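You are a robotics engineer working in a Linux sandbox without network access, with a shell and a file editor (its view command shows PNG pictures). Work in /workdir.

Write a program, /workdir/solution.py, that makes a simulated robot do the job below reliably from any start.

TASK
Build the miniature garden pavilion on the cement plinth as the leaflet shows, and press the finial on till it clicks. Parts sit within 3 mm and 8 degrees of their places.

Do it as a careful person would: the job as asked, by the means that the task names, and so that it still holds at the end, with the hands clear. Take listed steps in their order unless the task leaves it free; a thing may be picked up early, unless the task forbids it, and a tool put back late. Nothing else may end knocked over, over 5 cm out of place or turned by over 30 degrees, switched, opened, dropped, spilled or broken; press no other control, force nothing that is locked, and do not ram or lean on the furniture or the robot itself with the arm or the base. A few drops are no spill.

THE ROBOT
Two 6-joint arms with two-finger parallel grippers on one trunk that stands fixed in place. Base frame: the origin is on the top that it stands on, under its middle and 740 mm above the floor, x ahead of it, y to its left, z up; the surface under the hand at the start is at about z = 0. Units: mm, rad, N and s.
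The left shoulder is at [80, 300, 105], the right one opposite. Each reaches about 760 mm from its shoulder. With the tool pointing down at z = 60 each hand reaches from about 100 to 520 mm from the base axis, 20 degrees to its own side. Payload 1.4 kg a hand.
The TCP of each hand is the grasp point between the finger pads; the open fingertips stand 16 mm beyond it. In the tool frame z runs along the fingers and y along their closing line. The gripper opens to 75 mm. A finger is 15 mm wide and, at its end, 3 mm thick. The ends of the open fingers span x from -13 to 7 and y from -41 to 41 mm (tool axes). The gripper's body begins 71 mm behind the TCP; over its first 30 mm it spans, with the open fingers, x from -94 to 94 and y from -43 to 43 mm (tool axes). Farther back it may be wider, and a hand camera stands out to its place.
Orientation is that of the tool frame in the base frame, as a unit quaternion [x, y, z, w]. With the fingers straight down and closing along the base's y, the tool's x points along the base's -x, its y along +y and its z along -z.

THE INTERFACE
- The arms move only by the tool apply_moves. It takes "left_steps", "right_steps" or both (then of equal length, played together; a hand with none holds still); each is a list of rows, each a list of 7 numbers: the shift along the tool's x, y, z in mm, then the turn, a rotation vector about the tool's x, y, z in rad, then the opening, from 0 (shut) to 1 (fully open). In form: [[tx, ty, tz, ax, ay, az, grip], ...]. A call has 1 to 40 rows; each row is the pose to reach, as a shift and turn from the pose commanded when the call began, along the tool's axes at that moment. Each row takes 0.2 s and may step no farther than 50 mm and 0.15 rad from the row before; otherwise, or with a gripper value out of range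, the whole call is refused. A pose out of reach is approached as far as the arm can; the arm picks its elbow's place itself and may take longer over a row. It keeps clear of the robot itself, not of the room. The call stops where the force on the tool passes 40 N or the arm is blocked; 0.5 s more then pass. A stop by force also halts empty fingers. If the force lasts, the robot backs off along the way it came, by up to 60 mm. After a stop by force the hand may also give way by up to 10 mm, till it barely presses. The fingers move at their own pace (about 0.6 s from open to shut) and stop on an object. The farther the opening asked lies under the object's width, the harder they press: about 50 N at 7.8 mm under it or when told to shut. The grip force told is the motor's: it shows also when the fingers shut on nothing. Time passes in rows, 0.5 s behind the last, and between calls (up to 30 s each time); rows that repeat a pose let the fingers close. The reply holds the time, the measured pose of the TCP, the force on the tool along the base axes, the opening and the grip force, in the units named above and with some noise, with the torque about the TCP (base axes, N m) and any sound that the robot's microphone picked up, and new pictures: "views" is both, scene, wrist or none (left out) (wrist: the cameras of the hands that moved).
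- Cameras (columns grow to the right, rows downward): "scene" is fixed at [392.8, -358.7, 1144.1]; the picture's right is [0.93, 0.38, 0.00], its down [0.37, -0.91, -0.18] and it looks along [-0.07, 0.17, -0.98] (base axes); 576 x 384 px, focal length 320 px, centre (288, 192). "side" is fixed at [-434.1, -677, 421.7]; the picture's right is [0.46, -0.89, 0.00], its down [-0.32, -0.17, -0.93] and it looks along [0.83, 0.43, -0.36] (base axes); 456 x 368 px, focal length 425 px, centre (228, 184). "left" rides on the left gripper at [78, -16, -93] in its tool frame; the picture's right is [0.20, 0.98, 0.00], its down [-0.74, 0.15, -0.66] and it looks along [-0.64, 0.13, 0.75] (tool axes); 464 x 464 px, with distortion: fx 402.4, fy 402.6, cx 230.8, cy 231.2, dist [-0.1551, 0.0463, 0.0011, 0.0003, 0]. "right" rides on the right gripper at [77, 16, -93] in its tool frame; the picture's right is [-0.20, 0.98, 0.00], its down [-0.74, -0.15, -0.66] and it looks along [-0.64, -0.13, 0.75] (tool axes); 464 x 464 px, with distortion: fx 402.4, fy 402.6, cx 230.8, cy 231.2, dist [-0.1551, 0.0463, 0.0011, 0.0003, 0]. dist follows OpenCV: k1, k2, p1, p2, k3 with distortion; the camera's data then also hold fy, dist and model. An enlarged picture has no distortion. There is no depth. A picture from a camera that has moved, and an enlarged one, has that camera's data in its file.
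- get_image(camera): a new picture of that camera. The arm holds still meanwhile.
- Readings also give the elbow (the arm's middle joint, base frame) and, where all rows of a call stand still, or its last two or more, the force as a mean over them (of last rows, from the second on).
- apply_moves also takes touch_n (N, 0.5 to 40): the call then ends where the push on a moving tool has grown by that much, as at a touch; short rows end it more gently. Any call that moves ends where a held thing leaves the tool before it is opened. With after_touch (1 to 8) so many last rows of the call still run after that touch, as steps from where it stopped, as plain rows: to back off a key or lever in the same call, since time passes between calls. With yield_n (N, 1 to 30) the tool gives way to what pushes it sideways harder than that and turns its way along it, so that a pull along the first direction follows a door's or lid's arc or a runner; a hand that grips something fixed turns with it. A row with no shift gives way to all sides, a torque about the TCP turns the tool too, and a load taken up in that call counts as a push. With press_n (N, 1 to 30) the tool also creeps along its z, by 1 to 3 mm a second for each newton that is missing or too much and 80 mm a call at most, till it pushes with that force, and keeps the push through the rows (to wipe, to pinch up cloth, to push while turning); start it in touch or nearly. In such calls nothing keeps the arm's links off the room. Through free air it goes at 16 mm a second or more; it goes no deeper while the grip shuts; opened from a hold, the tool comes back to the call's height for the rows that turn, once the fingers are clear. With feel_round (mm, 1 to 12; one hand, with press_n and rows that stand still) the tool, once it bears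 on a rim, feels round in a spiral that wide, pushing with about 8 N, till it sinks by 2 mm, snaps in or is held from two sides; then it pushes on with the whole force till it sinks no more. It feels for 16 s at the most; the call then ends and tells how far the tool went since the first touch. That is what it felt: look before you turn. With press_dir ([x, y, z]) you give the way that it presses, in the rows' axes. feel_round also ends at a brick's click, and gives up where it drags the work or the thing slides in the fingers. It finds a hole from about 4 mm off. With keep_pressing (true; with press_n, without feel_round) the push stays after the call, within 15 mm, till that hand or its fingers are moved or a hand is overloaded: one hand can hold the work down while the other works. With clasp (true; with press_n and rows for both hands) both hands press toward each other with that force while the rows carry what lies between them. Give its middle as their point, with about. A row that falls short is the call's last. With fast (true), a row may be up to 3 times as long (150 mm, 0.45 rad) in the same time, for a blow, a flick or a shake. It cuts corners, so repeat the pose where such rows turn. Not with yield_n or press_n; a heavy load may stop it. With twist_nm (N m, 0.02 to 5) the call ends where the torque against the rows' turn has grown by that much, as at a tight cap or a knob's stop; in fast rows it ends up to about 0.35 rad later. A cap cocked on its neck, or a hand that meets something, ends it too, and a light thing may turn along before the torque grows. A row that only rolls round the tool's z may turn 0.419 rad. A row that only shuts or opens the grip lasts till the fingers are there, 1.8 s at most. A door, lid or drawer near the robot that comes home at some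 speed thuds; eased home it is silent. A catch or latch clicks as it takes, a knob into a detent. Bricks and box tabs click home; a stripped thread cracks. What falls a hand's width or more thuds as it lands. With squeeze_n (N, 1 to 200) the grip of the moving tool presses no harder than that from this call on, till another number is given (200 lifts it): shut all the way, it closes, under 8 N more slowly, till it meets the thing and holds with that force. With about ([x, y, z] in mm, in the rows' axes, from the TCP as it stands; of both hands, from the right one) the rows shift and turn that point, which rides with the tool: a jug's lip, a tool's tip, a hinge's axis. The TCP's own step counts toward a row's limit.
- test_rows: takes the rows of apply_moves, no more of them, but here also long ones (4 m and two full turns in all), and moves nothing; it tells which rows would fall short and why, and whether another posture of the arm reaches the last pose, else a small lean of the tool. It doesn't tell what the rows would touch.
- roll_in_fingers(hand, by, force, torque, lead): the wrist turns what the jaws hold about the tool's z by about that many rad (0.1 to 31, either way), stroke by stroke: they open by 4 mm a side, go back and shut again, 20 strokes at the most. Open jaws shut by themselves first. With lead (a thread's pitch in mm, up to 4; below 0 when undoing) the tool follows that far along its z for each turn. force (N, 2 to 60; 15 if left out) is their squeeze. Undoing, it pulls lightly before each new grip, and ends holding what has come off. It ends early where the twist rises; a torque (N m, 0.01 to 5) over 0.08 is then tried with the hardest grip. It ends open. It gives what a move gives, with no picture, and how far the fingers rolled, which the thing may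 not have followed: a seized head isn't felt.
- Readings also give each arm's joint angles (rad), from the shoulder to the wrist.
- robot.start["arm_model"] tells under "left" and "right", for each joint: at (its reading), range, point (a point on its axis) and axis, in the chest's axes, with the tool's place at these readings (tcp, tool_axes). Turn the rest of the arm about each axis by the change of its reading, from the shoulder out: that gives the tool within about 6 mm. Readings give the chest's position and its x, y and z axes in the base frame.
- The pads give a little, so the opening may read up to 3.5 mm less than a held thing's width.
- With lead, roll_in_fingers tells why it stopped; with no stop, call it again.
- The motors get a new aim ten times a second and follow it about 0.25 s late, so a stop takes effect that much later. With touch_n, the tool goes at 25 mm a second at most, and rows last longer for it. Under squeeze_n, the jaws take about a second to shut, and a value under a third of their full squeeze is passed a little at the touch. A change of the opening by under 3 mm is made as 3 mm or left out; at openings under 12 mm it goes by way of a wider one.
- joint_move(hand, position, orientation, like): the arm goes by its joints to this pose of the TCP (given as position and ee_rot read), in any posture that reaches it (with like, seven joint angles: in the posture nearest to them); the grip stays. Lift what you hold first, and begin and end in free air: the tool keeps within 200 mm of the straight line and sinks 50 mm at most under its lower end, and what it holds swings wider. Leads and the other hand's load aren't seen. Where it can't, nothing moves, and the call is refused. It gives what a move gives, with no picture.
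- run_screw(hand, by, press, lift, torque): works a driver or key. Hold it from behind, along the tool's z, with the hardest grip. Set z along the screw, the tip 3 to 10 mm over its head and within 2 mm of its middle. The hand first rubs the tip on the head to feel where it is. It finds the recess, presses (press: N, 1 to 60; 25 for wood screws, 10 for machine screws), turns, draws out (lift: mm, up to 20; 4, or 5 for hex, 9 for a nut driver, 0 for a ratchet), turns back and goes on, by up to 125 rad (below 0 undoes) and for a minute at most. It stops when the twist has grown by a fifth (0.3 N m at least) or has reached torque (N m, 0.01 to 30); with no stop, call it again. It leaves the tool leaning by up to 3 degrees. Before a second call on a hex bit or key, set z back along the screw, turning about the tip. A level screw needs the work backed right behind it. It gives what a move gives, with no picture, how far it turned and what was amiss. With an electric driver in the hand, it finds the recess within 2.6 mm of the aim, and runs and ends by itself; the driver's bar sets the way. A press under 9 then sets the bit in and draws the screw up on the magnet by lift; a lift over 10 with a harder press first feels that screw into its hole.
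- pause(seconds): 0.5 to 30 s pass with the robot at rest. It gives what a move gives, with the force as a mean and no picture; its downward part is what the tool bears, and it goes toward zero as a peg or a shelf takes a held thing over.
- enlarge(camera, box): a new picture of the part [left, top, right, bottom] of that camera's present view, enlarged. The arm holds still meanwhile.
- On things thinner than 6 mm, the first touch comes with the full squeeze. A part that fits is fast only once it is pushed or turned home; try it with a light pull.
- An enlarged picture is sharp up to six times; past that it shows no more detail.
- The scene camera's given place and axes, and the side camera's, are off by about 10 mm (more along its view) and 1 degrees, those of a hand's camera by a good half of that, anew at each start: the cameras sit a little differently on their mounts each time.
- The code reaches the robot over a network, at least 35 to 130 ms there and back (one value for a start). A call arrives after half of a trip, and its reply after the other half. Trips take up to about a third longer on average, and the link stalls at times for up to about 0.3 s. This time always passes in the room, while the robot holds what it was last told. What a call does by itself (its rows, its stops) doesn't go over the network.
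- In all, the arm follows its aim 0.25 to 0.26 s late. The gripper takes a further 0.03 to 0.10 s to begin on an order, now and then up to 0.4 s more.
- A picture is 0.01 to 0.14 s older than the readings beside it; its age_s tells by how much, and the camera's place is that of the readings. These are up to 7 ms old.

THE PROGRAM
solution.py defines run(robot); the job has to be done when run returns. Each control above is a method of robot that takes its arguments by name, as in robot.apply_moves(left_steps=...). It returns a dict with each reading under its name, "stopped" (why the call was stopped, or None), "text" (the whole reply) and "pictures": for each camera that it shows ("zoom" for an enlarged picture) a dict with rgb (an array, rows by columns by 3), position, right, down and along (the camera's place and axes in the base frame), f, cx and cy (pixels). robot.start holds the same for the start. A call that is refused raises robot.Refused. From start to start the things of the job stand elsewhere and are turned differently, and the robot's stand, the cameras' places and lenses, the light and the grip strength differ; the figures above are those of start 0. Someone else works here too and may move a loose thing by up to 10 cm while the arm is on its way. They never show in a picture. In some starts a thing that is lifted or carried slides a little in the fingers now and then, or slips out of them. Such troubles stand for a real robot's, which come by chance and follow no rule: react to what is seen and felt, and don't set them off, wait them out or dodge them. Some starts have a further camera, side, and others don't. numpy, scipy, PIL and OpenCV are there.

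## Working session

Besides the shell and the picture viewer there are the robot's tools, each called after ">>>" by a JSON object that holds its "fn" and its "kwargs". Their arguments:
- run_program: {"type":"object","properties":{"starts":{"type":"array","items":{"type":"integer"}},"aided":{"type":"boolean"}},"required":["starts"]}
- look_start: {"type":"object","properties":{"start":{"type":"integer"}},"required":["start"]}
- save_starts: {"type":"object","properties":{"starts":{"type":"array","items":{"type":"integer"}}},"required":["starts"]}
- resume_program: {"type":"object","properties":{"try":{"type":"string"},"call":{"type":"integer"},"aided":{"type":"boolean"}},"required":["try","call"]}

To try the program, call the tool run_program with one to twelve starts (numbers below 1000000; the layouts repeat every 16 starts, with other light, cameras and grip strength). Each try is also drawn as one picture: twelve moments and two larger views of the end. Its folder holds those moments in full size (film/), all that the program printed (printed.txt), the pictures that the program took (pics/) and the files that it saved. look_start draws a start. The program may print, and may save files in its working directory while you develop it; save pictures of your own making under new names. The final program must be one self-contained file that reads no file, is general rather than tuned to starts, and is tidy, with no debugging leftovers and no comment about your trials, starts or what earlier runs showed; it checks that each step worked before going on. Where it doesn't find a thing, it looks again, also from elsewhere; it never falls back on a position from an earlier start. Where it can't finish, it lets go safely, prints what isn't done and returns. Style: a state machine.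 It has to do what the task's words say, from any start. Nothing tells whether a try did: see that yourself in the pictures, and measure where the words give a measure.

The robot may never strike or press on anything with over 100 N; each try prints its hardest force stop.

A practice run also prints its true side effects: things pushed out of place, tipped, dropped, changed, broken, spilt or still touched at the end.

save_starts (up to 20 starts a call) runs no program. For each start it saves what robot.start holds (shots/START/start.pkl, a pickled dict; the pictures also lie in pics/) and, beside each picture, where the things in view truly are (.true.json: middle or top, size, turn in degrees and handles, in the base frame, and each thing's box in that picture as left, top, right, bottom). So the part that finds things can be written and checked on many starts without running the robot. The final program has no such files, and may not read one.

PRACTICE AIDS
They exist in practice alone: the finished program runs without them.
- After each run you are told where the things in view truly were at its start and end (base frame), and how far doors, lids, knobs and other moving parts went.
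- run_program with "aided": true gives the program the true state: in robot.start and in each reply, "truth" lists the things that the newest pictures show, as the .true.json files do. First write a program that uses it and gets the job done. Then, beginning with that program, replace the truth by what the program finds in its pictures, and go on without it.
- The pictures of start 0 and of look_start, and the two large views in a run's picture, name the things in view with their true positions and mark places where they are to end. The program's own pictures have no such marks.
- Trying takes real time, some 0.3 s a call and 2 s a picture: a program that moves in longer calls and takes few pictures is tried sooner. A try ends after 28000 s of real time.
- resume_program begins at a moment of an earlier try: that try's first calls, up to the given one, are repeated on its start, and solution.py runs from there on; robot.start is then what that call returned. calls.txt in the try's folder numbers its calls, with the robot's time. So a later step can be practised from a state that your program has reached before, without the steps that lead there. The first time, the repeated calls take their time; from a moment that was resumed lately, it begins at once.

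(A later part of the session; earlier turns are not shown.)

```bash
cd /workdir; ls; cat src/60_world*
```

```text
__pycache__
dev
old
pics
runs
shots
solution.py
src
start0
tools
view


# ----------------------------------------------------------------------------
# The things on the table: keeping track of them, and finding them anew.
# ----------------------------------------------------------------------------

def level_grid(low, high, cell, z):
    return np.stack(np.meshgrid(np.arange(low[0], high[0], cell), np.arange(low[1], high[1], cell), z, indexing="ij"), -1)[:, :, 0]


def on_top(T, shift, degrees, play=0.1):
    """The covariance of a pose T that is unsure along the top, and by play against it."""
    return in_axes(T[:3, :3], spread((shift, shift, play), (play, play, degrees)))


def about_pads(T, covariance):
    """A covariance given at the finger pads along the tool's axes, for a thing with the pose T in the tool."""
    A = adjoint(inverse(T) @ pose(p=PAD))
    return A @ covariance @ A.T


class World:
    """loaded: whether the posts and panels have been placed in the holder; snug: whether a part lies so awkwardly
    that the arms make do with less room than usual; strain: how unlikely the least expected sight has been."""
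    REACH = np.array([(-100.0, -900.0), (900.0, 900.0)])
    MAST = Shape().block(circle(40, n=12), 0, 900).block(circle(62, n=12), 0, 45)
    ARM_BASE = Shape().block(square(90, -20), 0, 110).block(rectangle(80, 210, -35), 0, 12)

    def __init__(self, robot):
        self.robot, self.belief, self.sounds = robot, Belief(), []
        self.arms = [Arm(robot, self.belief, side, self.sounds) for side in ("left", "right")]
        first = robot.start["pictures"]["scene"]
        self.scene = Camera(self.belief, None, told_pose(first), spread((7, 7, 13), 0.8), first)
        self.leaflet, self.plinth, self.rack = [Thing(self.belief, kind) for kind in (LEAFLET, PLINTH, RACK)]
        self.parts = [Thing(self.belief, place.kind) for step in LEAFLET_STEPS for place in step]
        self.things = [self.leaflet, self.plinth, self.rack] + sorted(self.parts, key=lambda part: -part.shape.radius)
        self.fixtures = [(self.MAST, np.eye(4))] + [(self.ARM_BASE, flat_pose(*arm.chain.base[:2])) for arm in self.arms]
        self.overview, self.loaded, self.snug, self.strain = None, False, False, 0

    @property
    def clicked(self):
        """Whether the finial was heard to click on, and not to pop off again."""
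        return bool(self.sounds) and self.sounds[-1] != "pop"

    @property
    def pick_play(self):
        """By how much the fingers open wider than what they are to take."""
        return 9 if self.snug else PICK_PLAY

    def lift(self, part):
        """How far the hand moves straight down to a part, and up with it."""
        return part.sunk + (CLEAR if self.snug else 4)

    def held(self, thing):
        return any(arm.held is thing for arm in self.arms)

    def top(self):
        """The corners of the table top, as far as it shows or things stand on it."""
        if self.overview is None:
            return self.REACH
        grid = level_grid(*self.REACH, 10, 0)
        blue = cv2.morphologyEx(self.overview.at(self.overview.mask(TOP), grid), cv2.MORPH_OPEN, np.ones((7, 7))) > 0.5
        corners = [carry(thing.T, thing.shape.corners) for thing in self.things if thing.known]
        points = np.vstack([grid[blue], *corners, *(each - 100 * Y for each in corners)])
        return np.array([points.min(0)[:2], points.max(0)[:2]])

    def other(self, arm):
        return next(each for each in self.arms if each is not arm)

    def room(self, arm, without=(), extra=(), now=False):
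        """What this arm has to keep clear of, with the other one at home. Walls bound the top ahead and to the right.
        now: with both arms where they are, and free to leave from there."""
        bodies = [(thing.shape, thing.T) for thing in self.things if thing.known and not self.held(thing) and thing not in without]
        other, ((_, right), (far, left)) = self.other(arm), self.top()
        spheres = other.balls(other.q if now else other.HOME)
        if now and other.held:
            spheres = np.vstack([spheres, carry(other.held.T, other.held.shape.skin[:15])])
        room = Room(self.fixtures + bodies + list(extra), [(-380, right + 30), (far, left + 150)], spheres, 95 if self.snug else 130)
        if now:
            room.cramped = np.maximum(10 - room.measure(arm, arm.q, arm.opening, arm.load())[1], 0)
        return room

    def ground(self, points):
        """How high the top, or the plinth or the holder on it, is under these points."""
        heights = np.zeros(points.shape[:-1])
        for support in self.plinth, self.rack:
            local = carry(inverse(support.T), points)
            for corners in support.shape.solids * support.known:
                inside = ((local > corners.min(0)) & (local < corners.max(0)))[..., :2].all(-1)
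                heights = np.maximum(heights, inside * corners[:, 2].max())
        return heights

    def headroom(self, thing):
        return self.room(self.arms[0], without=[thing]).headroom(carry(thing.T, thing.shape.skin))

    def side_views(self, arm, things):
        """Postures in which the other hand's camera sees these things well and from another side than this arm's, the best first."""
        idle, point = self.other(arm), things[-1].middle
        covers = [(thing.shape, thing.T, -0.12) for thing in self.things if thing.known] + [(*cover, 2) for cover in arm.covers()]

        def merit(q):
            tool = idle.tool_at(q)
            camera, shown = tool @ idle.camera.local, 0
            for thing in things:
                skin = thing.shape.skin
                points = carry(thing.T, skin[skin[:, 2] < 45][:100] if thing is things[-1] else skin[:100])
                seen = carry(inverse(camera), points)
                hidden = [(np.abs(seen[:, :2]) > 0.6 * seen[:, 2:]).any(1)]
                for shape, T, halo in covers + [(gripper_shape(round(FULL_GAP)), tool, 5)]:
                    hidden.append(shape.hides(carry(inverse(T), points), carry(inverse(T), camera[:3, 3]), halo))
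                shown += np.sqrt(1 - np.any(hidden, 0).mean()) * (1 if thing is things[-1] else 1 / (len(things) - 1))
            ray = unit(camera[:3, 3] - point)
            return 6 * shown - length(camera[:3, 3] - point) / 300 - 1.5 * (ray @ unit(arm.camera.T[:3, 3] - point)) ** 2 - ray[2] ** 2

        room, usual = self.room(idle, now=True), self.room(idle, now=True)
        for room.apart in 185, 155, 130:
            postures = sorted(viewpoints(idle, room, point, 280, 700, 40, aslant=True), key=merit, reverse=True)
            yield from (q for q in postures[:6] if route(idle, usual, q) is not None)

    def support(self, place):
        return self.rack if place.on is RACK else self.plinth

    def seat(self, place):
        """A place's pose in the room, going by where the parts that hold it there have come to stand."""
        holders = [part for part in self.parts if part.place and part.kind is place.on
                   and length((part.place.T - place.T)[:2, 3]) < 75]
        if not holders:
            return self.support(place).T @ place.T
        marks = [(0, 0, 90)] if place.on is POST else at_height(CORNERS, place.T[2, 3] - holders[0].place.T[2, 3])
        ideal = np.vstack([carry(part.place.T, marks) for part in holders])
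        real = np.vstack([carry(part.local, marks) for part in holders])
        a, b = [(points - points.mean(0))[:, :2] @ [1, 1j] for points in (ideal, real)]
        middle = ideal.mean(0) + np.clip((real - ideal).mean(0), [-3, -3, -0.5], [3, 3, 1.2])
        fitted = flat_pose(*middle, np.angle(b @ a.conj())) @ flat_pose(*-ideal.mean(0))
        return self.plinth.T @ fitted @ place.T

    def sits(self, part, place):
        """Whether a part is down in its seat, which leaves it no play to the sides."""
        off = gap(nearest_equal(part.kind, self.seat(place), part.T), part.T)
        return part.known and length(off[:2]) < 4.5 and abs(off[2]) < (5 if part.kind is FINIAL else 2.7) and length(off[3:]) < 4.5 * DEG

    def sight(self, thing, view, covered=True):
        """The thing as it is expected in the view, with all that may hide it."""
        back, beside, before = inverse(view.camera.T), [], []
        for other in self.things * covered:
            in_line = Balls(other.middle[None], other.shape.radius).hides(thing.middle[None], view.camera.T[:3, 3], thing.shape.radius)
            if other is thing or not other.known or not in_line[0]:
                continue
            if self.held(thing) or self.held(other):
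                before.append((other.shape, back @ other.T, 0.5))
            else:
                beside.append((other.shape, inverse(thing.T) @ other.T, -0.12))
        for arm in self.arms:
            if view.camera is arm.camera:
                before.append((gripper_shape(round(arm.gap)), back @ arm.tool.T, 0.8))
            elif view.camera is self.scene:
                before.append((Balls(arm.balls(arm.q), 45), back, 0))
            elif thing is arm.held:
                beside += [(shape, inverse(thing.T) @ T, 1) for shape, T in arm.covers()]
            else:
                before += [(shape, back @ T, 2) for shape, T in arm.covers()]
        return Sight(view, thing.shape, back @ thing.T, thing.covariance(view.camera), beside, before)

    def take_in(self, frame, sight):
        noise = 0.08 + 0.22 * length(sight.T[:3, 3]) / min(sight.view.f, 900) + 4 * (frame is self.leaflet)
        floor = spread(noise, max(noise / sight.shape.radius / DEG, 0.06))
        ray = (sight.shape.middle - inverse(sight.T)[:3, 3]) / sight.shape.radius
        if self.held(frame) and frame.parent is sight.view.camera.parent:
            floor += about_pads(frame.local, spread(0, Y * length(ray) ** 2 / 5))
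            floor[:3, :3] += np.outer(ray, ray) * max(length(ray) / 3, 1) ** 2
        else:
            floor[:3, :3] += np.outer(ray, ray) / 16
        self.strain = max(self.strain, sight.strain)
        self.belief.learn(frame, sight.view.camera, sight.T, sight.information, sight.pull, floor)

    def doubts(self, thing, view):
        """How a thing may have been disturbed since it was last seen. Each entry: the covariance of that,
        the merit under which the expected pose is doubted, and the merit that another pose has to reach."""
        if self.held(thing):
            play = about_pads(thing.local, spread((4, 0.4, 4), (1.5, 7, 1.5)))
            own, watched = thing.parent is view.camera.parent, thing.witness is not view.camera
            return [(play, 0.8, 0.55 if own else 0.7)] * (not (own and watched)) + [(5 * play, 0.45, 0.62)]
        if thing.parent is None:
            return [(on_top(thing.T, 8, 5), 0.8, 0.55)]
        if thing.astray:
            return [(spread(3, (5, 5, 15)), 0.8, 0.55)]
        return [(spread((1, 1, 2.5), (2.5, 2.5, 1)), 0.55 if thing.parent is self.rack else 0.75, 0.55)]

    def observe(self, thing, view):
        """Learns from the view. True: the thing is there; False: it is not; None: the view can't tell."""
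        sight, colour = self.sight(thing, view), thing.kind.colour
        if sight.sample() < 14:
            return None
        in_sight, added = sight.shares(colour)[0], spread(0, 0)
        if in_sight < 0.3 and len(sight.points) < 60 and sight.blur() > 8:
            return None
        sight.search()
        there = sight.is_of(colour) or sight.merit > 0.47 and len(sight.points) > 80
        if thing.place:
            open_to_doubt = in_sight > 0.3 and thing.kind is not POST
        else:
            open_to_doubt = in_sight > 0.3 or len(sight.points) > 100 or thing not in (self.plinth, self.rack)
        for play, enough, least in self.doubts(thing, view) * bool(open_to_doubt):
            if sight.merit < enough:
                wide = Sight(view, thing.shape, sight.expected, thing.covariance(view.camera) + play, sight.beside, sight.before).search()
                if wide.merit > max(sight.merit + 0.12, least) and wide.evidence > sight.evidence and wide.is_of(colour):
                    sight, added, there = wide, play, True
        if there:
            thing.loosen(added)
            self.take_in(thing, sight)
            thing.witness, thing.missed = view.camera, 0
            return True
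        thing.missed += in_sight > 0.25 and (thing.kind is not POST or sight.shares(colour)[1] < 0.15)
        return False if in_sight > 0.25 else None

    def observe_fingers(self, arm, view):
        """Learns how the camera sits on the hand."""
        sight = Sight(view, gripper_shape(round(arm.gap, 1)), inverse(arm.camera.local), arm.tool.covariance(arm.camera))
        if sight.search().merit > 0.5:
            self.take_in(arm.tool, sight)

    def spots(self, kind, view):
        """Where the view shows a patch of this kind's colour and size that nothing else accounts for."""
        mask, back = view.mask(kind.colour).copy(), inverse(view.camera.T)
        taken = [carry(thing.T, thing.shape.corners) for thing in self.things
                 if thing.known and (thing is self.leaflet or thing.kind.colour.is_like(kind.colour))]
        taken += [carry(T, solid) for shape, T in self.fixtures for solid in shape.solids if solid[:, 2].max() < 200]
        disc = at_height(circle(52, n=12), 0) @ back[:3, :3]
        taken += [ball + disc for arm in self.arms if view.camera is not arm.camera for ball in arm.balls(arm.q)]
        for corners in taken:
            if (carry(back, corners)[:, 2] > 10).all():
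                outline = cv2.convexHull(view.project(carry(back, corners)).astype(np.int32))
                cv2.polylines(cv2.fillConvexPoly(mask, outline, 0), [outline], True, 0, 4)
        cell = max(kind.shape.radius / 8, 2.5)
        grid = level_grid(*(self.top() + (0 if kind is LEAFLET else [[25], [-25]])), cell, min(kind.shape.middle[2], 15))
        grid[..., 2] += self.ground(grid)
        level, size = view.at(mask, grid), kind.shape.radius / cell
        score = np.subtract(*(cv2.GaussianBlur(level, (0, 0), size * k, borderType=cv2.BORDER_CONSTANT) for k in (0.65, 1.2)))
        peaks = (score == cv2.dilate(score, np.ones((int(size) + 2,) * 2))) & (score > max(0.015, 0.2 * score.max()))
        return grid[peaks][np.argsort(-score[peaks])[:6]]

    def close_up(self, view, point, radius):
        """A sharper view of something that shows too small in the scene camera's."""
        seen = carry(inverse(view.camera.T), point)
        if view.camera is not self.scene or radius * view.f / seen[2] > 40:
            return view
        box = box_around(self.robot.start["pictures"]["scene"], seen, 0)
        return View(self.robot.enlarge(camera="scene", box=box)["pictures"]["zoom"], self.scene)

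    def raised(self, thing, T):
        """Whether a part at T lies on the plinth or the holder, or against them."""
        return thing in self.parts and self.ground(carry(T, thing.shape.skin)).any()

    def trial(self, thing, view, T, covariance, count, draws):
        """Searches for a thing near the pose T; returns how sure it is to be there, and the sight."""
        thing.reset(None, T, covariance)
        sight = self.sight(thing, view).search(count, draws)
        in_sight, coloured = sight.shares(thing.kind.colour)
        apart = sight.apartness(thing.kind.colour)
        return sight.merit * min(1, len(sight.points) / 25, in_sight / 0.5, coloured / 0.4, apart / 0.5), sight

    def find(self, thing, whole, rests, either_way=False, least=0.5):
        """Searches all of a view for a thing that lies in one of these ways.
        With either_way it first tries where the thing is believed to lie, as it is and turned end for end."""
        kind, radius = thing.kind, thing.shape.radius
        self.lose(thing)
        last, last_yaw = (thing.parent, thing.local, thing.covariance(thing.parent)), yaw_of(thing.T)
        believed = [thing.T, flat_pose(*thing.middle, np.pi) @ pose(p=-thing.middle) @ thing.T] * either_way
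        tried = [self.trial(thing, whole, T, on_top(T, 5, 5, 1), 2, 40) for T in believed]
        for spot in self.spots(kind, whole):
            if any(merit > 0.75 for merit, _ in tried):
                break
            view, guesses = self.close_up(whole, spot, radius), []
            for rest in rests:
                for yaw in kind.yaws(rest, last_yaw):
                    T = flat_pose(*spot[:2], self.ground(spot[None])[0], yaw) @ rest
                    thing.reset(None, T, on_top(T, 2 + radius / 5, 6))
                    guesses += [(score, view.camera.T @ T) for score, T in self.sight(thing, view, False).guesses(1)]
            for _, T in sorted(guesses, key=lambda each: -each[0])[:5]:
                tried.append(self.trial(thing, view, T, on_top(T, 2 + radius / 40, 5, 6 if self.raised(thing, T) else 1), 1, 12))
        merit, sight = max(tried, key=itemgetter(0), default=(0, None))
        if merit <= least:
            thing.reset(*last)
            return False
        T = sight.view.camera.T @ sight.T
        if self.raised(thing, T):
            self.prop(thing, T, 4)
        else:
            self.lay(thing, T, 100, 30)
        self.take_in(thing, sight)
        return True

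    def prop(self, part, T, doubt):
        """Takes a part to lie on or lean against something, at T."""
        support = min(self.plinth, self.rack, key=lambda support: length(support.middle - T[:3, 3]))
        part.reset(support, inverse(support.T) @ T, spread(doubt, 1.5 * doubt))
        part.known, part.astray, part.sunk = True, True, max(-self.headroom(part), 0)

    def lay(self, thing, T, shift, degrees):
        """Takes a thing to lie on the top, in the way that is nearest to T."""
        T, rest = max(((equal, rest) for equal in thing.kind.equals(T) for rest in thing.kind.rests), key=lambda pair: pair[0][2, :3] @ pair[1][2, :3])
        T = flat_pose(*carry(T, thing.shape.middle)[:2], 0, yaw_of(T @ inverse(rest))) @ rest
        thing.reset(None, T, on_top(T, shift, degrees, 0.1 if lean_of(rest) < 0.1 else 0.7))
        thing.known, thing.astray, thing.sunk = True, False, 0

    def lose(self, thing):
        thing.known, thing.place = False, None

    def let_fall(self, part, place):
        """Takes a part to have fallen from where it last was: straight down, or into its place if that was under it."""
        self.lose(part)
        below = shifted(part.T, -Z * max(self.headroom(part), 0))
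        seat = nearest_equal(part.kind, self.seat(place), below) if place else below
        part.reset(None, seat if length((seat - below)[:2, 3]) < 15 else below, spread(6, 8))
        part.fallen = part.vague = True

    def review(self, view):
        """Checks all that lies loose. The plinth and the holder, which may be covered, count as moved only if they show elsewhere."""
        for thing in self.things:
            if thing.known and thing.parent is None and self.observe(thing, view) is False:
                self.lose(thing)
                if thing in (self.plinth, self.rack):
                    self.find(thing, view, thing.kind.rests)
                    thing.known = True

    def find_missing(self, view):
        """Searches a view for all that is missing, first in the slot that it was last seen in; returns whether everything is known then."""
        for thing in self.things:
            if not thing.known and thing.parent is not None:
                thing.known = bool(self.observe(thing, view))
            if not thing.known and (self.loaded or thing.kind not in (POST, *PANELS)):
                rests = thing.kind.rests[::-1] if thing.kind is FINIAL else thing.kind.rests
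                thing.vague = self.find(thing, view, rests if thing.fallen else rests[:1]) and thing.fallen
                if not (thing.known or thing.fallen) and self.loaded and rests[1:]:
                    self.find(thing, view, rests[1:], least=0.5 if thing.kind is FINIAL else 0.65)
                if thing is self.rack and thing.known and not self.loaded:
                    self.load_rack(view)
        return all(thing.known for thing in self.things)

    def load_rack(self, view):
        """Takes the posts and panels to stand in the holder, which is turned the way that shows them."""
        def redness(T):
            return sum(view.at(view.mask(RED), carry(T @ slot.T, POST.shape.skin)).mean() for slot in RACK_SLOTS if slot.kind is POST)

        T = max(RACK.equals(self.rack.T), key=redness)
        self.rack.reset(None, T, on_top(T, 20, 3))
        self.observe(self.rack, view)
        for slot in RACK_SLOTS:
            part = next(part for part in self.parts if part.kind is slot.kind and not part.known)
            part.reset(self.rack, slot.T, spread((0.6, 0.6, 0.3), (0.6, 0.6, 0.5)))
            part.known, part.sunk = True, slot.depth
        self.loaded = True

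    def scene_view(self):
        """The scene camera's picture, enlarged piece by piece where it shows the table."""
        whole = self.robot.get_image(camera="scene")["pictures"]["scene"]
        view, tiles = View(whole, self.scene), []
        pixels = view.project(carry(inverse(self.scene.T), level_grid(*self.top(), 20, 30))).reshape(-1, 2)
        step = view.size // 3
        for corner in np.unique(pixels[view.contains(pixels)] // step, axis=0) * step:
            box = np.r_[np.maximum(corner - 3, 0), np.minimum(corner + step + 3, view.size)]
            tiles.append(self.robot.enlarge(camera="scene", box=box.astype(int).tolist())["pictures"]["zoom"])
        return View(mosaic(whole, tiles, 3), self.scene)
```

```bash
cd /workdir; cat src/65_search*; grep -n "loaded" src/*
```

```text
# ----------------------------------------------------------------------------
# A fallen part may lie or lean in any way, which only several views together can tell.
# ----------------------------------------------------------------------------

class Shot:
    """A hand camera's view, with the room's pose in that camera and the gripper that hides some of it."""

    def __init__(self, arm, view):
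        self.view, self.back = view, inverse(view.camera.T)
        self.gripper = gripper_shape(round(arm.gap)), self.back @ arm.tool.T, 0.8


class Search:
    """A search for a part in several shots. covers: what may hide it in each of them."""
    SPAN, DRAWS = 33, 400

    def __init__(self, world, part, shots):
        self.world, self.part, self.shots, self.random = world, part, shots, np.random.default_rng(0)
        others = [thing for thing in world.things if thing.known and thing is not part]
        self.covers = [[(thing.shape, shot.back @ thing.T, -0.12) for thing in others] + [shot.gripper] for shot in shots]

    def sights(self, T, covariance, covered=True):
        return [Sight(shot.view, self.part.shape, shot.back @ T, covariance, before=covers * covered)
                for shot, covers in zip(self.shots, self.covers)]

    def is_taken(self, points):
        """Whether the part's middle can't be at these points, for what it lies on or for another part like it."""
        twins = [carry(other.T, other.shape.skin) for other in self.world.parts if other.kind is self.part.kind and other.known and other is not self.part]
        return (points[:, 2] < self.world.ground(points) + 1) | (distance_matrix(points, np.vstack([-99 * Z, *twins])).min(1) < 8)

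    def guesses(self, spot):
        """Poses around a spot that suit all views: many turns are tried everywhere, and the best are bettered step by step."""
        kind, random, steps = self.part.kind, self.random, np.arange(-self.SPAN, self.SPAN + 1, 3)
        grid = np.stack(np.meshgrid(steps, steps, steps), -1).reshape(len(steps), -1, 3) + spot
        pixels, taken = [shot.view.project(carry(shot.back, grid)) for shot in self.shots], np.array([self.is_taken(row) for row in grid])

        def placed(R, degrees, middle):
            R = turn(random.normal(size=3) * degrees * DEG) @ R
            sights = self.sights(pose(R, middle - R @ kind.shape.middle), np.eye(6), False)
            scores = sum(sight.slides(each) for sight, each in zip(sights, pixels)) - 9 * taken
            return scores.max(), R, grid.reshape(-1, 3)[scores.argmax()]

        turns = [spin(Z, random.uniform(0, 2 * np.pi)) @ rest[:3, :3] for rest in random.choice(kind.rests, self.DRAWS)]
        found = [placed(R, random.choice([0, 10, 35]), spot) for R in turns] + [placed(self.part.T[:3, :3], k / 2, spot) for k in range(30)]
        for best in sorted(found, key=itemgetter(0), reverse=True)[:12]:
            for degrees in np.linspace(10, 2, 25):
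                best = max(best, placed(best[1], degrees, best[2]), key=itemgetter(0))
            yield pose(best[1], best[2] - best[1] @ kind.shape.middle)

    def fit(self, T):
        """Fits a pose to all views together; returns the evidence for it, its merit, and the pose."""
        for width, shift, degrees in (4, 2, 5), (3, 1.5, 3), (2.2, 1, 2), (1.5, 1, 1), (1.2, 0.7, 0.5):
            sights, information, pull = self.sights(T, spread(shift, degrees)), np.linalg.inv(spread(4, 10)), np.zeros(6)
            for sight in sights:
                sight.refine((width,))
                information, pull = information + sight.information, pull + sight.pull + sight.information @ gap(sight.expected, sight.T)
            T = nudge(T, np.linalg.solve(information, pull))
        evidence, count = sum(sight.evidence for sight in sights), sum(len(sight.points) for sight in sights)
        coloured = np.median([sight.shares(self.part.kind.colour)[1] for sight in sights])
        if coloured < 0.3 or self.is_taken(carry(T, self.part.shape.middle[None]))[0]:
            return 0, 0, T
        return evidence, evidence / max(count, 3 * self.part.shape.radius) + 0.15, T

    def polish(self, best):
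        """Tries a fitted pose rolled, slid along its axis and turned end for end."""
        shape = self.part.shape
        for axis in np.tile([0 * X, X, 0 * X, Y, 0 * X, Z], (8, 1)):
            roll, slide = self.random.normal(size=2) * [0.3, shape.radius / 10]
            change = pose(turn(np.pi * axis) @ spin(Z, roll), shape.middle + Z * slide) @ pose(p=-shape.middle)
            best = max(best, self.fit(best[2] @ change), key=itemgetter(0))
        return best

    def succeeds(self, widely):
        """Seeks the part where it is believed to be; widely: also where its colour shows, and all around. Takes it to be where it is found."""
        here, tried, merit = self.part.middle, [], 0
        spots = [spot for shot in self.shots for spot in self.world.spots(self.part.kind, shot.view)[:3] if length(spot - here) < 230]
        spots = [*sorted(spots, key=lambda spot: length(spot - here)), *here + at_height(np.vstack([circle(55, n=6), circle(105, n=11)]), 0)]
        for spot in [here, *spots * widely] * (len(self.shots) > 1):
            if merit < 0.66 and all(length((spot - other)[:2]) > self.SPAN * 0.7 for other in tried):
                tried.append(spot)
                best = max(map(self.fit, self.guesses(spot)), key=itemgetter(0))
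                best = self.polish(best) if best[1] > 0.4 else best
                if best[1] > merit:
                    _, merit, T = best
        if merit > 0.53:
            self.adopt(T)
        return merit > 0.53

    def adopt(self, T):
        world, part = self.world, self.part
        world.lay(part, T, 2, 3)
        off_flat = carry(T, part.shape.corners) - carry(nearest_equal(part.kind, part.T, T), part.shape.corners)
        if world.raised(part, T) or off_flat[:, 2].max() > 5:
            world.prop(part, T, 1.5)
src/60_world.py:23:    """loaded: whether the posts and panels have been placed in the holder; snug: whether a part lies so awkwardly
src/60_world.py:38:        self.overview, self.loaded, self.snug, self.strain = None, False, False, 0
src/60_world.py:331:            if not thing.known and (self.loaded or thing.kind not in (POST, *PANELS)):
src/60_world.py:334:                if not (thing.known or thing.fallen) and self.loaded and rests[1:]:
src/60_world.py:336:                if thing is self.rack and thing.known and not self.loaded:
src/60_world.py:352:        self.loaded = True
src/80_job.py:236:        if not (parts and world.plinth.known and world.loaded):
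```

```bash
cd /workdir; cat src/80_job*
```

```text
# ----------------------------------------------------------------------------
# The job, as a state machine: each state is a method that returns the next one.
# ----------------------------------------------------------------------------

class Lost(Trouble):
    """A thing is not where it was believed to be."""


class Aim:
    """Where a part's foot is to be set, against the middle of its seat as the pictures show it. Each miss tells
    how the foot drifts on its way down, and makes it less likely that the seat truly lies where the foot has landed."""
    CATCH = 1.0

    def __init__(self, doubt):
        random = np.random.default_rng(0)
        self.seats = random.multivariate_normal(np.zeros(2), doubt, 900) * random.uniform(0.7, 1.6, (900, 1))
        self.odds, self.drifts, self.offset = np.ones(900), [], np.zeros(2)

    def missed(self, landing):
        self.drifts.append(np.clip(landing - self.offset, -1.5, 1.5))
        self.odds[np.linalg.norm(self.seats - self.offset - self.drifts[-1], axis=1) < self.CATCH] *= 0.15
        best = self.seats[((distance_matrix(self.seats, self.seats) < self.CATCH) @ self.odds).argmax()]
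        self.offset = best - np.sum(self.drifts, 0) / (len(self.drifts) + 1)


class Job:
    MOST_TRIES, MOST_PULLS, MOST_MISSES = 20, 9, 4
    HOVER, PLUNGE = 3.0, 5.0
    DIP = np.eye(6)[SHOULDER]

    def __init__(self, robot):
        self.robot, self.world = robot, World(robot)
        self.place = self.errand = self.aim = self.watcher = self.stray = self.origin = self.stand = None
        self.calibrated, self.restarts, self.shunned, self.tries, self.plinth_set = [], [], [], 0, False

    def run(self):
        state = self.fold_arms
        while state:
            try:
                state = state()
            except (Trouble, self.robot.Refused) as trouble:
                print(f"{state.__name__}: {trouble}")
                self.tries += 1
                state = self.recover if self.tries < self.MOST_TRIES + 6 else self.report

    # -- moves and looks that the states share --------------------------------

    def find_way(self, arm, goal, escape=4):
        """Takes an arm, with what it holds, through free air to a posture; returns whether there was a way."""
        path = route(arm, self.world.room(arm, now=True), goal, escape) if np.isfinite(goal).all() else None
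        if path is not None:
            arm.move(path)
            arm.anchor()
        return path is not None

    def go(self, arm, goal, escape=4):
        if not self.find_way(arm, goal, escape):
            raise Trouble(f"there is no free way for the {arm.side} arm")

    def tour(self, arm, point, nearest, farthest, count, aslant=False):
        """Takes a hand's camera to one place after another from which it sees a point, and yields at each."""
        for q in viewpoints(arm, self.world.room(arm, now=True), point, nearest, farthest, count, aslant):
            if self.find_way(arm, q):
                yield q

    def send_home(self, arm):
        """Folds an arm away; if the other one is in its way, that one goes first."""
        if np.abs(arm.q - arm.HOME).max() > 4 * DEG and not self.find_way(arm, arm.HOME):
            self.find_way(self.world.other(arm), arm.HOME)
            self.go(arm, arm.HOME, 25)

    def make_way_for(self, arm):
        self.watcher = None
        self.send_home(self.world.other(arm))

    def fold_away(self):
        """Sends both arms home, the one that only watched first."""
        for arm in sorted(self.world.arms, key=lambda arm: arm is not self.watcher):
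            self.send_home(arm)
        self.watcher = None

    def rise(self, arm, straight):
        path = rising(arm, arm.tool.T, straight)
        path = path[((path > arm.chain.limits[:, 0] + DEG) & (path < arm.chain.limits[:, 1] - DEG)).all(1)]
        arm.move(path if len(path) else [arm.q - self.DIP * 8 * DEG], 9, 0)

    def look(self, arm, *things, **ball):
        """Takes a picture and checks these things in it, after what they stand in. Returns what it says of the last."""
        world = self.world
        self.view = arm.picture(**ball)
        supports = [support for support in (world.rack, world.plinth) if any(thing.parent is support for thing in things)]
        self.seen = {thing: world.observe(thing, self.view) for thing in dict.fromkeys(supports + list(things))}
        for thing in things:
            if thing.place and thing.missed >= 4:
                world.let_fall(thing, None)
                raise Lost(f"the {thing.kind.name} has left its place")
        return self.seen[things[-1]]

    def open_places(self):
        filled = [part.place for part in self.world.parts]
        return next((left for step in LEAFLET_STEPS if (left := [place for place in step if place not in filled])), [])

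    # -- finding things ---------------------------------------------------------

    def fold_arms(self):
        for arm in self.world.arms:
            arm.move([arm.q - np.eye(6)[SHOULDER] * 50 * DEG, arm.HOME])
            arm.jump(arm.HOME)
        self.world.overview = View(self.robot.get_image(camera="scene")["pictures"]["scene"], self.world.scene)
        return self.survey

    def survey(self):
        """Looks over the table with the scene camera, with the arms out of its way in one posture after another."""
        world, self.errand = self.world, None
        grid = level_grid(*(world.top() + [[100, 30], [-50, -30]]), 25, 20).reshape(-1, 3)
        unseen = np.ones(len(grid))
        self.fold_away()
        for _ in range(4):
            hidden = np.zeros(len(grid), bool)
            for arm in world.arms:
                hidden |= self.stand_aside(arm, grid, unseen)
            unseen *= np.where(hidden, 1, 0.05)
            world.overview = world.scene_view()
            world.review(world.overview)
            if world.find_missing(world.overview):
                return self.choose
        return self.sweep

    def stand_aside(self, arm, grid, weights):
        """Moves an arm to where it hides least of the weighted grid from the scene camera; returns what it hides."""
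        postures = np.random.default_rng(0).uniform([-90, -71, 90, -72, 90, 0], [90, -6, 165, 58, 90, 0], (400, 6)) * DEG
        balls = arm.balls(postures)
        fit = (balls[:, 7:, 2] > 250).all(1) & (balls[:, 15:, 2] > 370).all(1) & (balls[..., 1] * -arm.camera_side > 130).all(1)
        fit &= np.isfinite(arm.chain.strain(postures)) & (self.world.room(arm, now=True).cost(arm, postures, FULL_GAP, arm.load()) == 0)
        options = [(Balls(each, 60).hides(grid, self.world.scene.T[:3, 3]), q) for each, q in zip(balls[fit], postures[fit])]
        hidden, q = min(options, key=lambda option: option[0] @ weights, default=(weights < 0, arm.HOME))
        self.go(arm, q)
        return hidden

    def sweep(self):
        """Looks over the table with the hands' cameras for what the scene camera did not show."""
        world = self.world
        for point in level_grid(*(world.top() + [[200, 130], [0, 0]]), 210, 0).reshape(-1, 3):
            arm = min(world.arms, key=lambda arm: length(point - arm.chain.base))
            self.make_way_for(arm)
            for _ in self.tour(arm, point, 380, 450, 1):
                if world.find_missing(arm.picture()):
                    return self.choose
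        print("Not found:", ", ".join(thing.kind.name for thing in world.things if not thing.known))
        self.tries += 3
        self.stray = next((part for part in world.parts if part.fallen and not part.known), None)
        return self.trace if self.stray else self.choose

    def calibrate(self):
        """Learns how the errand's arm stands off its readings, by looking at large things from several sides.
        If they don't stand as surveyed, one may have been moved: then this is begun anew after another survey."""
        arm, world = self.errand.arm, self.world
        self.make_way_for(arm)
        marks = sorted((thing for thing in world.things[1:5] if thing.known), key=lambda thing: length(thing.middle - arm.chain.base))
        memory, world.strain = world.belief.memory(), 0
        for mark, count, opening in (marks[0], 4, FULL_GAP), (marks[1], 3, 40):
            arm.grip(opening)
            for _ in self.tour(arm, mark.middle, 250, 350, count):
                view = arm.picture()
                world.observe_fingers(arm, view)
                verdicts = [world.observe(thing, view) for thing in dict.fromkeys([mark] + marks)]
                if (False in verdicts or world.strain > 25) and self.restarts.count(arm) < 2:
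                    self.restarts.append(arm)
                    world.belief.recall(memory)
                    arm.note(arm.reply)
                    return self.survey
        if np.sqrt(np.trace(arm.tool.covariance(marks[0])[:3, :3])) > 4:
            raise Lost(f"the {arm.side} camera does not find the {marks[0].kind.name}")
        self.calibrated.append(arm)
        return self.choose

    # -- setting the plinth ---------------------------------------------------------

    def judge_plinth(self):
        """Plans the next pull, as long as the plinth stands where a panel could not be put in, or has been drawn too far."""
        world, here = self.world, self.world.plinth.T @ PLINTH_MIDDLE
        if self.origin is None and panel_costs(world, [here])[0] > 14:
            self.origin, self.stand = here, better_stand(world)
        if self.origin is not None and self.tries < self.MOST_PULLS:
            if length((here - self.origin)[:2, 3]) > MOST_SHIFT + 3 or panel_costs(world, [here])[0] > 10.5:
                self.errand = plan_pull(world, self.origin, self.stand)
        if self.errand is None:
            self.plinth_set, self.tries = True, 0
            return self.choose
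        return self.hook if self.errand.arm in self.calibrated else self.calibrate

    def hook(self):
        """Brings the shut fingers over a socket of the plinth."""
        arm, plinth, pick = self.errand.arm, self.errand.part, self.errand.pick
        self.make_way_for(arm)
        arm.grip(0)
        self.go(arm, rising(arm, plinth.T @ pick, 4)[-1])
        if self.look(arm, plinth) is False:
            raise Lost("the plinth is not where it was")
        arm.move(rising(arm, plinth.T @ pick, 4)[::-1], 8, 3)
        self.line_up()
        return self.pull

    def pull(self):
        """Dips the fingertips into the socket and draws the plinth along."""
        arm, plinth, way = self.errand.arm, self.errand.part, self.errand.way
        arm.move(arm.solve(shifted(plinth.T @ self.errand.pick, -Z * np.array([[4], [7], [10]]))), 3, 3)
        start, far = arm.tool.T, length(way) + PULL_PLAY
        for along in np.minimum(np.arange(6, far + 24, 6), far):
            stopped = arm.strive(arm.solve(shifted(start, unit(way) * along - 3 * Z)))
            if stopped or (arm.tool.T - start)[:3, 3] @ unit(way) > length(way) - 2:
                break
        arm.relax()
        middle = dragged(plinth.T @ PLINTH_MIDDLE, self.errand.socket, way)[-1]
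        self.world.lay(plinth, middle @ inverse(PLINTH_MIDDLE), 3 + length(way) / 5, 2 + length(way) / 10)
        self.rise(arm, 12)
        if not any([self.look(arm, plinth) for _ in self.tour(arm, plinth.middle, 280, 360, 2)]):
            raise Lost("the plinth is not where it was drawn to")
        return self.choose

    # -- taking a part ----------------------------------------------------------------

    def choose(self):
        """Plans the next errand."""
        world, places = self.world, self.open_places()
        self.errand, self.tries = None, self.tries + 1
        if not places or world.clicked and places[0].kind is not FINIAL or self.tries > self.MOST_TRIES:
            return self.put_away
        for arm in world.arms:
            if arm.held and arm.held.kind not in [place.kind for place in places]:
                self.errand = plan_set_down(world, arm.held)
                return self.set_down if self.errand else self.put_away
        parts = [part for part in world.parts if part.kind in [place.kind for place in places] and part.known and not part.place]
        if not (parts and world.plinth.known and world.loaded):
            return self.survey
        if places[0].kind is POST and not self.plinth_set:
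            return self.judge_plinth
        if self.place not in places:
            self.place, self.shunned = hardest_first(world, places), []
        parts = [part for part in parts if part.kind is self.place.kind]
        parts = [part for part in parts if world.held(part)] or [part for part in parts if part.parent is world.plinth] or parts
        self.stray = next((part for part in parts if part.vague), None)
        if self.stray or not parts:
            return self.trace if parts else self.survey
        if self.place.kind is FINIAL and world.sits(parts[0], self.place):
            self.errand = plan_press(world, self.place, parts[0], self.shunned)
        else:
            fallen = [part for part in parts if part.kind in PANELS and part.fallen]
            self.errand = fallen and plan_rescue(world, self.place, fallen[0], self.shunned) or plan(world, self.place, parts, self.shunned)
        if self.errand is None and not world.snug:
            world.snug = True
            return self.choose
        if self.errand is None:
            for part in parts:
                part.vague = part.astray
            raise Trouble(f"neither hand can bring the {self.place.kind.name} to its place")
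        if self.errand.arm.held:
            return self.bring if self.errand.place else self.set_down
        return self.pick if self.errand.arm in self.calibrated else self.calibrate

    def pick(self):
        """Brings the open hand over the part and makes sure that it is still there."""
        errand, world = self.errand, self.world
        arm, part = errand.arm, errand.part
        self.make_way_for(arm)
        arm.grip(min(errand.grasp.width + world.pick_play, FULL_GAP))
        planned = part.T
        self.go(arm, rising(arm, planned @ errand.pick, world.lift(part))[-1])
        seen = self.look(arm, part)
        if not seen and self.tries < 4 and world.observe(world.plinth, self.view) is False:
            raise Lost("the plinth is not where it was")
        if part.parent is None and (not seen or part.kind in (STEP, FINIAL)):
            rest = min(part.kind.rests, key=lambda rest: abs(lean_of(rest) - lean_of(planned)))
            seen = world.find(part, self.view, [rest], either_way=True)
        if not seen:
            if self.seen.get(part.parent) is not False:
                world.lose(part)
                part.vague = bool(self.seen.get(part.parent))
            raise Lost(f"the {part.kind.name} is not where it was")
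        found = nearest_equal(part.kind, part.T, planned)
        errand.pick = inverse(part.T) @ found @ errand.pick
        moved = gap(planned @ errand.grasp.T, found @ errand.grasp.T)
        return self.choose if length(moved[:3]) > 12 or length(moved[3:]) > 12 * DEG else self.reach
< truncated lines 286-342 >
...aise Lost(f"the {part.kind.name} is no longer in the fingers")
        self.look(arm, *others, part)

    def let_go(self, straight):
        arm = self.errand.arm
        arm.relax()
        arm.held.hang_on(None)
        arm.held = None
        arm.grip(min(self.errand.grasp.width + PUT_PLAY, FULL_GAP))
        self.rise(arm, straight)

    def set_down(self):
        """Sets the part on the table top, to be taken anew."""
        arm, part, target = self.errand.arm, self.errand.part, self.errand.put
        self.go(arm, rising(arm, target @ inverse(part.local), CLEAR)[-1])
        self.check_hold()
        path = rising(arm, target @ inverse(part.local), CLEAR)
        arm.move(np.vstack([path[::-1], arm.solve(shifted(target, -2.5 * Z) @ inverse(part.local))]), 6, 4)
        self.let_go(CLEAR)
        self.world.lay(part, part.T, 3, 6)
        self.look(arm, part)
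        return self.choose

    # -- putting a part in ----------------------------------------------------------

    def over_rim(self, height):
        """The part's pose at this height over where it first meets its seat."""
        errand = self.errand
        seat = nearest_equal(errand.part.kind, self.world.seat(errand.place), errand.put)
        return shifted(seat, Z * (errand.place.depth + height))

    def height(self):
        return self.errand.part.T[2, 3] - self.over_rim(0)[2, 3]

    def lever(self):
        """How far the part sinks for each radian of the shoulder."""
        return length((self.errand.part.T[:3, 3] - self.errand.arm.chain.base)[:2]) - 20

    def seat_things(self):
        """The plinth or the holder, the parts that make the errand's seat, and its part."""
        world, errand = self.world, self.errand
        return [world.support(errand.place), *(part for part in world.parts if part.place and part.kind is errand.place.on), errand.part]

    def watch(self):
        """Looks at the part and its seat with the other hand's camera; returns what it says of the part."""
        place = self.errand.place
        rim = carry(self.world.seat(place), Z * place.depth / 2)
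        return self.watcher and self.look(self.watcher, *self.seat_things(), point=rim, radius=place.kind.shape.radius + 55)

    def look_at_seat(self):
        self.watch()
        self.check_hold(*self.seat_things()[:-1])

    def bring(self):
        """Carries the part to just over its seat."""
        arm, part, support = self.errand.arm, self.errand.part, self.world.support(self.errand.place)
        self.make_way_for(arm)
        self.go(arm, rising(arm, self.over_rim(5) @ inverse(part.local), 5)[-1])
        self.look_at_seat()
        if self.seen[support] is False and not any(self.seen[thing] for thing in self.seen if thing is not part):
            raise Lost(f"the {support.kind.name} is not where it was")
        arm.move(rising(arm, self.over_rim(5) @ inverse(part.local), 5)[:-4:-1], 10)
        self.look_at_seat()
        return self.post_watcher

    def post_watcher(self):
        """Brings the other hand's camera to where it sees the part and its seat from the side."""
        world, arm = self.world, self.errand.arm
        idle, support = world.other(arm), world.support(self.errand.place)
        for posture in islice(world.side_views(arm, self.seat_things()), 3):
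            self.watcher = idle
            if idle.opening < FULL_GAP:
                idle.grip(FULL_GAP)
            self.go(idle, posture)
            if self.look(idle, support, point=support.middle, radius=210) and self.watch():
                break
        self.check_hold(*self.seat_things()[:-1])
        ray = unit((self.errand.part.middle - arm.camera.T[:3, 3])[:2])
        self.aim = Aim(0.4 * np.eye(2) + (0.4 if self.watcher else 3) * np.outer(ray, ray))
        return self.pass_tier if self.errand.part.kind is STEP else self.hover

    def pass_tier(self):
        """Takes the step block down in front of the plinth's tier, which rises right beside its recess."""
        arm, part = self.errand.arm, self.errand.part
        column = np.array([self.over_rim(height) for height in (max(self.height(), 9), 9)])
        arm.move(arm.solve(shifted(column, -7 * self.world.plinth.T[:3, 1]) @ inverse(part.local)), 6)
        return self.hover

    def foot_miss(self, T):
        """How far to the side of its seat the part's foot is at its worst corner, if the part has the pose T."""
        corners = self.errand.part.shape.corners
        heights = corners @ self.over_rim(0)[2, :3]
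        foot = corners[heights < heights.min() + 3]
        return np.linalg.norm((carry(T, foot) - carry(self.over_rim(0), foot))[:, :2], axis=1).max()

    def is_guided(self):
        """Whether the part is below the rim of its seat and in line with it."""
        part, sunk = self.errand.part, -self.height()
        return sunk > 2.5 and self.foot_miss(part.T) < 4 + sunk / 20 and lean_of(inverse(self.over_rim(0)) @ part.T) < 5 * DEG

    def hover(self):
        """Lines the part up so that a dip of the shoulder alone lands it in its seat."""
        arm, part, aside, held_up = self.errand.arm, self.errand.part, np.r_[self.aim.offset, 0], 0
        for attempt in range(10):
            goal = arm.solve(shifted(self.over_rim(0), aside) @ inverse(part.local)) - self.DIP * self.HOVER / self.lever()
            arm.run_up(goal)
            held_up = held_up + 1 if arm.tool.T[2, 3] > arm.tool_at(goal)[2, 3] + 3 else 0
            self.look_at_seat()
            if held_up == 3:
                return self.withdraw
            landing = arm.tool_at(arm.q + self.DIP * self.height() / self.lever()) @ part.local
            if self.foot_miss(shifted(landing, -aside)) < 0.7 + 0.12 * attempt and not held_up:
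                break
        return self.dip

    def dip(self):
        """Lowers the part by the shoulder, and leans on it lightly if it stays on the rim."""
        arm, part = self.errand.arm, self.errand.part
        arm.play(np.linspace(arm.aim, arm.aim + self.DIP * (self.height() + self.PLUNGE) / self.lever(), 7)[1:])
        for _ in range(3):
            if 2.5 > self.height() > -3.5:
                arm.play([arm.aim + arm.lean(part.middle, -2.5 * Z)] * 3)
        self.look_at_seat()
        return self.sink if self.is_guided() else self.withdraw

    def withdraw(self):
        """Lifts the part off its seat for another attempt."""
        arm, part = self.errand.arm, self.errand.part
        if self.world.clicked:
            return self.release
        self.aim.missed((part.T - self.over_rim(0))[:2, 3])
        arm.relax()
        column = shifted(part.T, Z * np.linspace(0, max(12 - self.height(), 6), 8)[1:, None])
        arm.move(arm.solve(column @ inverse(part.local)), 4)
        arm.anchor()
        arm.forget_lag()
        if len(self.aim.drifts) == self.MOST_MISSES:
            raise Trouble(f"the {part.kind.name} does not go into its place")
        self.look_at_seat()
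        return self.pass_tier if part.kind is STEP else self.hover

    def sink(self):
        """Lowers the part, which its seat now guides; down a long groove, it looks on the way.
        It makes for the very middle of the place, so that the play of one seat upon another does not add up."""
        world, arm, part, place = self.world, self.errand.arm, self.errand.part, self.errand.place
        depth = place.depth - self.errand.drop
        for goal in [stop for stop in (18, 45) if stop < depth - 8] + ([depth] if self.errand.drop > 10 else [depth + 2, depth + 6]):
            heights = np.linspace(self.height(), -goal, int(abs(self.height() + goal) / 8) + 3)[1:]
            centring = (world.support(place).T @ place.T - world.seat(place))[:3, 3] * [1, 1, 0]
            arm.move(arm.solve(np.array([shifted(self.over_rim(height), centring) for height in heights]) @ inverse(part.local)), 3, 3)
            self.look_at_seat()
            if self.height() < 2 - depth or not self.is_guided():
                break
        if self.height() > -0.6 * depth or not self.is_guided():
            return self.withdraw
        return self.press if part.kind is FINIAL and 0 <= self.errand.grasp.tilt <= 70 else self.release

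    def press(self):
        """Presses the finial down ever harder, without letting it stray, till it clicks. As that carries the roofs
        to the far side of their play, it then draws them back to a millimetre short of where they were."""
        arm, point = self.errand.arm, self.errand.part.middle
        arm.relax()
        start, aim = arm.q, arm.aim
        J = arm.chain.jacobian(start + arm.joints.offsets, point)
        for force in np.arange(2, 50, 2):
            if self.world.clicked or length(arm.reply[arm.side + "_contact_force"]) > 32:
                break
            if arm.play(np.linspace(arm.aim, aim + arm.lean(point, -force * Z), 4)[1:]):
                break
            aim = aim - 0.6 * np.linalg.solve(J, J @ (arm.q - start) * [1, 1, 0, 1, 1, 1])
        arm.relax()
        arm.move([start + np.linalg.solve(J, np.r_[unit((arm.chain.base - point)[:2]), np.zeros(4)])], 0.7, 3)
        return self.release

    def release(self):
        part, place, support = self.errand.part, self.errand.place, self.world.support(self.errand.place)
        seat = self.over_rim(-place.depth)
        self.let_go(place.depth + 5 - self.errand.drop)
        part.reset(support, inverse(support.T) @ seat, spread((0.7, 0.7, 1), 1.2))
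        part.sunk, part.astray = place.depth, place.on is RACK
        support.loosen(on_top(support.T, 0.7, 0.4, 0.01))
        return self.check

    def check(self):
        """Sees whether the part that was just let go sits in its place."""
        world, arm, part, place = self.world, self.errand.arm, self.errand.part, self.errand.place
        seen, tour = bool(self.watch()), self.tour(arm, part.middle, 220, 320, 3)
        seen |= bool(self.look(arm, *self.seat_things()))
        while not (seen and world.sits(part, place)) and next(tour, None) is not None:
            seen |= bool(self.look(arm, *self.seat_things()))
        if not (seen or world.clicked):
            print(f"The {part.kind.name} is not to be seen in its place.")
            self.stray = part
            world.let_fall(part, place)
            return self.trace
        if place.on is RACK:
            return self.choose
        if world.clicked or world.sits(part, place) and part.kind is not FINIAL:
            if part.kind is POST:
                part.reset(world.plinth, place.T, spread((0.35, 0.35, 0.2), (0.2, 0.2, 1.5)))
            part.reset(world.plinth, nearest_equal(part.kind, part.local, place.T), part.covariance(world.plinth))
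            part.place, part.astray, world.snug, self.tries = place, False, False, 0
            print(f"The {part.kind.name} is in its place.")
        else:
            self.shunned.append((arm, self.errand.grasp))
        return self.choose

    # -- when things go wrong, and the end -------------------------------------------

    def recover(self):
        """Lifts the hand clear, with its part if it still holds it, so that the work can be planned anew."""
        world, errand, dropped = self.world, self.errand, False
        if errand:
            arm, part = errand.arm, errand.part
            if arm.held and (world.clicked or errand.grasp in BULB_GRASPS):
                return self.release
            arm.back_off()
            arm.relax()
            if arm.held:
                arm.grip(0)
                dropped = arm.gap < errand.grasp.width / 2
            elif errand.grasp and arm.opening == 0:
                arm.grip(min(max(errand.grasp.width, arm.gap) + PUT_PLAY, FULL_GAP))
            if dropped:
                arm.held = None
                world.let_fall(part, errand.place)
            elif errand.grasp:
                self.shunned.append((arm, errand.grasp))
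            if arm.held:
                part.loosen(about_pads(part.local, spread((3, 0.3, 3), (1, 4, 1))))
            column = arm.solve(shifted(arm.tool.T, Z * np.arange(0, 130, 5)[:, None]))
            column = column[np.isfinite(column).all(1)]
            self.rise(arm, 5 * (world.room(arm).measure(arm, column, arm.opening, arm.load())[0] == 0).sum() + 1)
            arm.anchor()
        if self.tries >= self.MOST_TRIES:
            return self.put_away
        self.stray = errand and errand.part
        return self.trace if self.stray and self.stray.vague else self.survey

    def shots_of(self, point, nearest, farthest):
        """Looks at a point from several sides, with either hand."""
        world, shots = self.world, []
        arms = sorted(world.arms, key=lambda arm: length(point - arm.chain.base) - 300 * (arm in self.calibrated))
        for aslant, arm in product((False, True), arms):
            if len(shots) < 3 and not arm.held:
                self.make_way_for(arm)
                arm.grip(FULL_GAP)
                for _ in self.tour(arm, point, nearest, farthest, 4, aslant):
                    self.look(arm, world.plinth, world.rack)
                    shots.append(Shot(arm, self.view))
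        return shots

    def trace(self):
        """Works out how a fallen part lies, and its like beside it, which it may have knocked: first from afar and then from close by."""
        world, part, afresh = self.world, self.stray, self.stray.vague
        twins = [other for other in world.parts if other.kind is part.kind and other is not part and other.known
                 and not (other.place or world.held(other)) and length((other.middle - part.middle)[:2]) < 60]
        shots, part.vague, part.fallen = self.shots_of(part.middle, 280, 380), False, True
        for twin in twins:
            world.lose(twin)
        for twin in twins:
            Search(world, twin, shots).succeeds(widely=False)
            twin.known = True
        if not Search(world, part, shots).succeeds(widely=True):
            return self.survey if afresh and not part.known else self.choose
        Search(world, part, self.shots_of(part.middle, 190, 270)).succeeds(widely=False)
        return self.check if self.errand and self.errand.place and world.sits(part, self.errand.place) else self.choose

    def put_away(self):
        """Sets down what a hand still holds, and folds the arms away."""
        world = self.world
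        for arm in world.arms:
            if arm.held:
                self.errand = plan_set_down(world, arm.held)
                if self.errand:
                    return self.set_down
        self.fold_away()
        return self.report

    def report(self):
        filled = [part.place for part in self.world.parts]
        missing = [place.kind.name for step in LEAFLET_STEPS for place in step if place not in filled]
        print("Not put in place: " + ", ".join(missing) if missing else "The pavilion is built, and the finial has clicked on.")


def run(robot):
    Job(robot).run()
```

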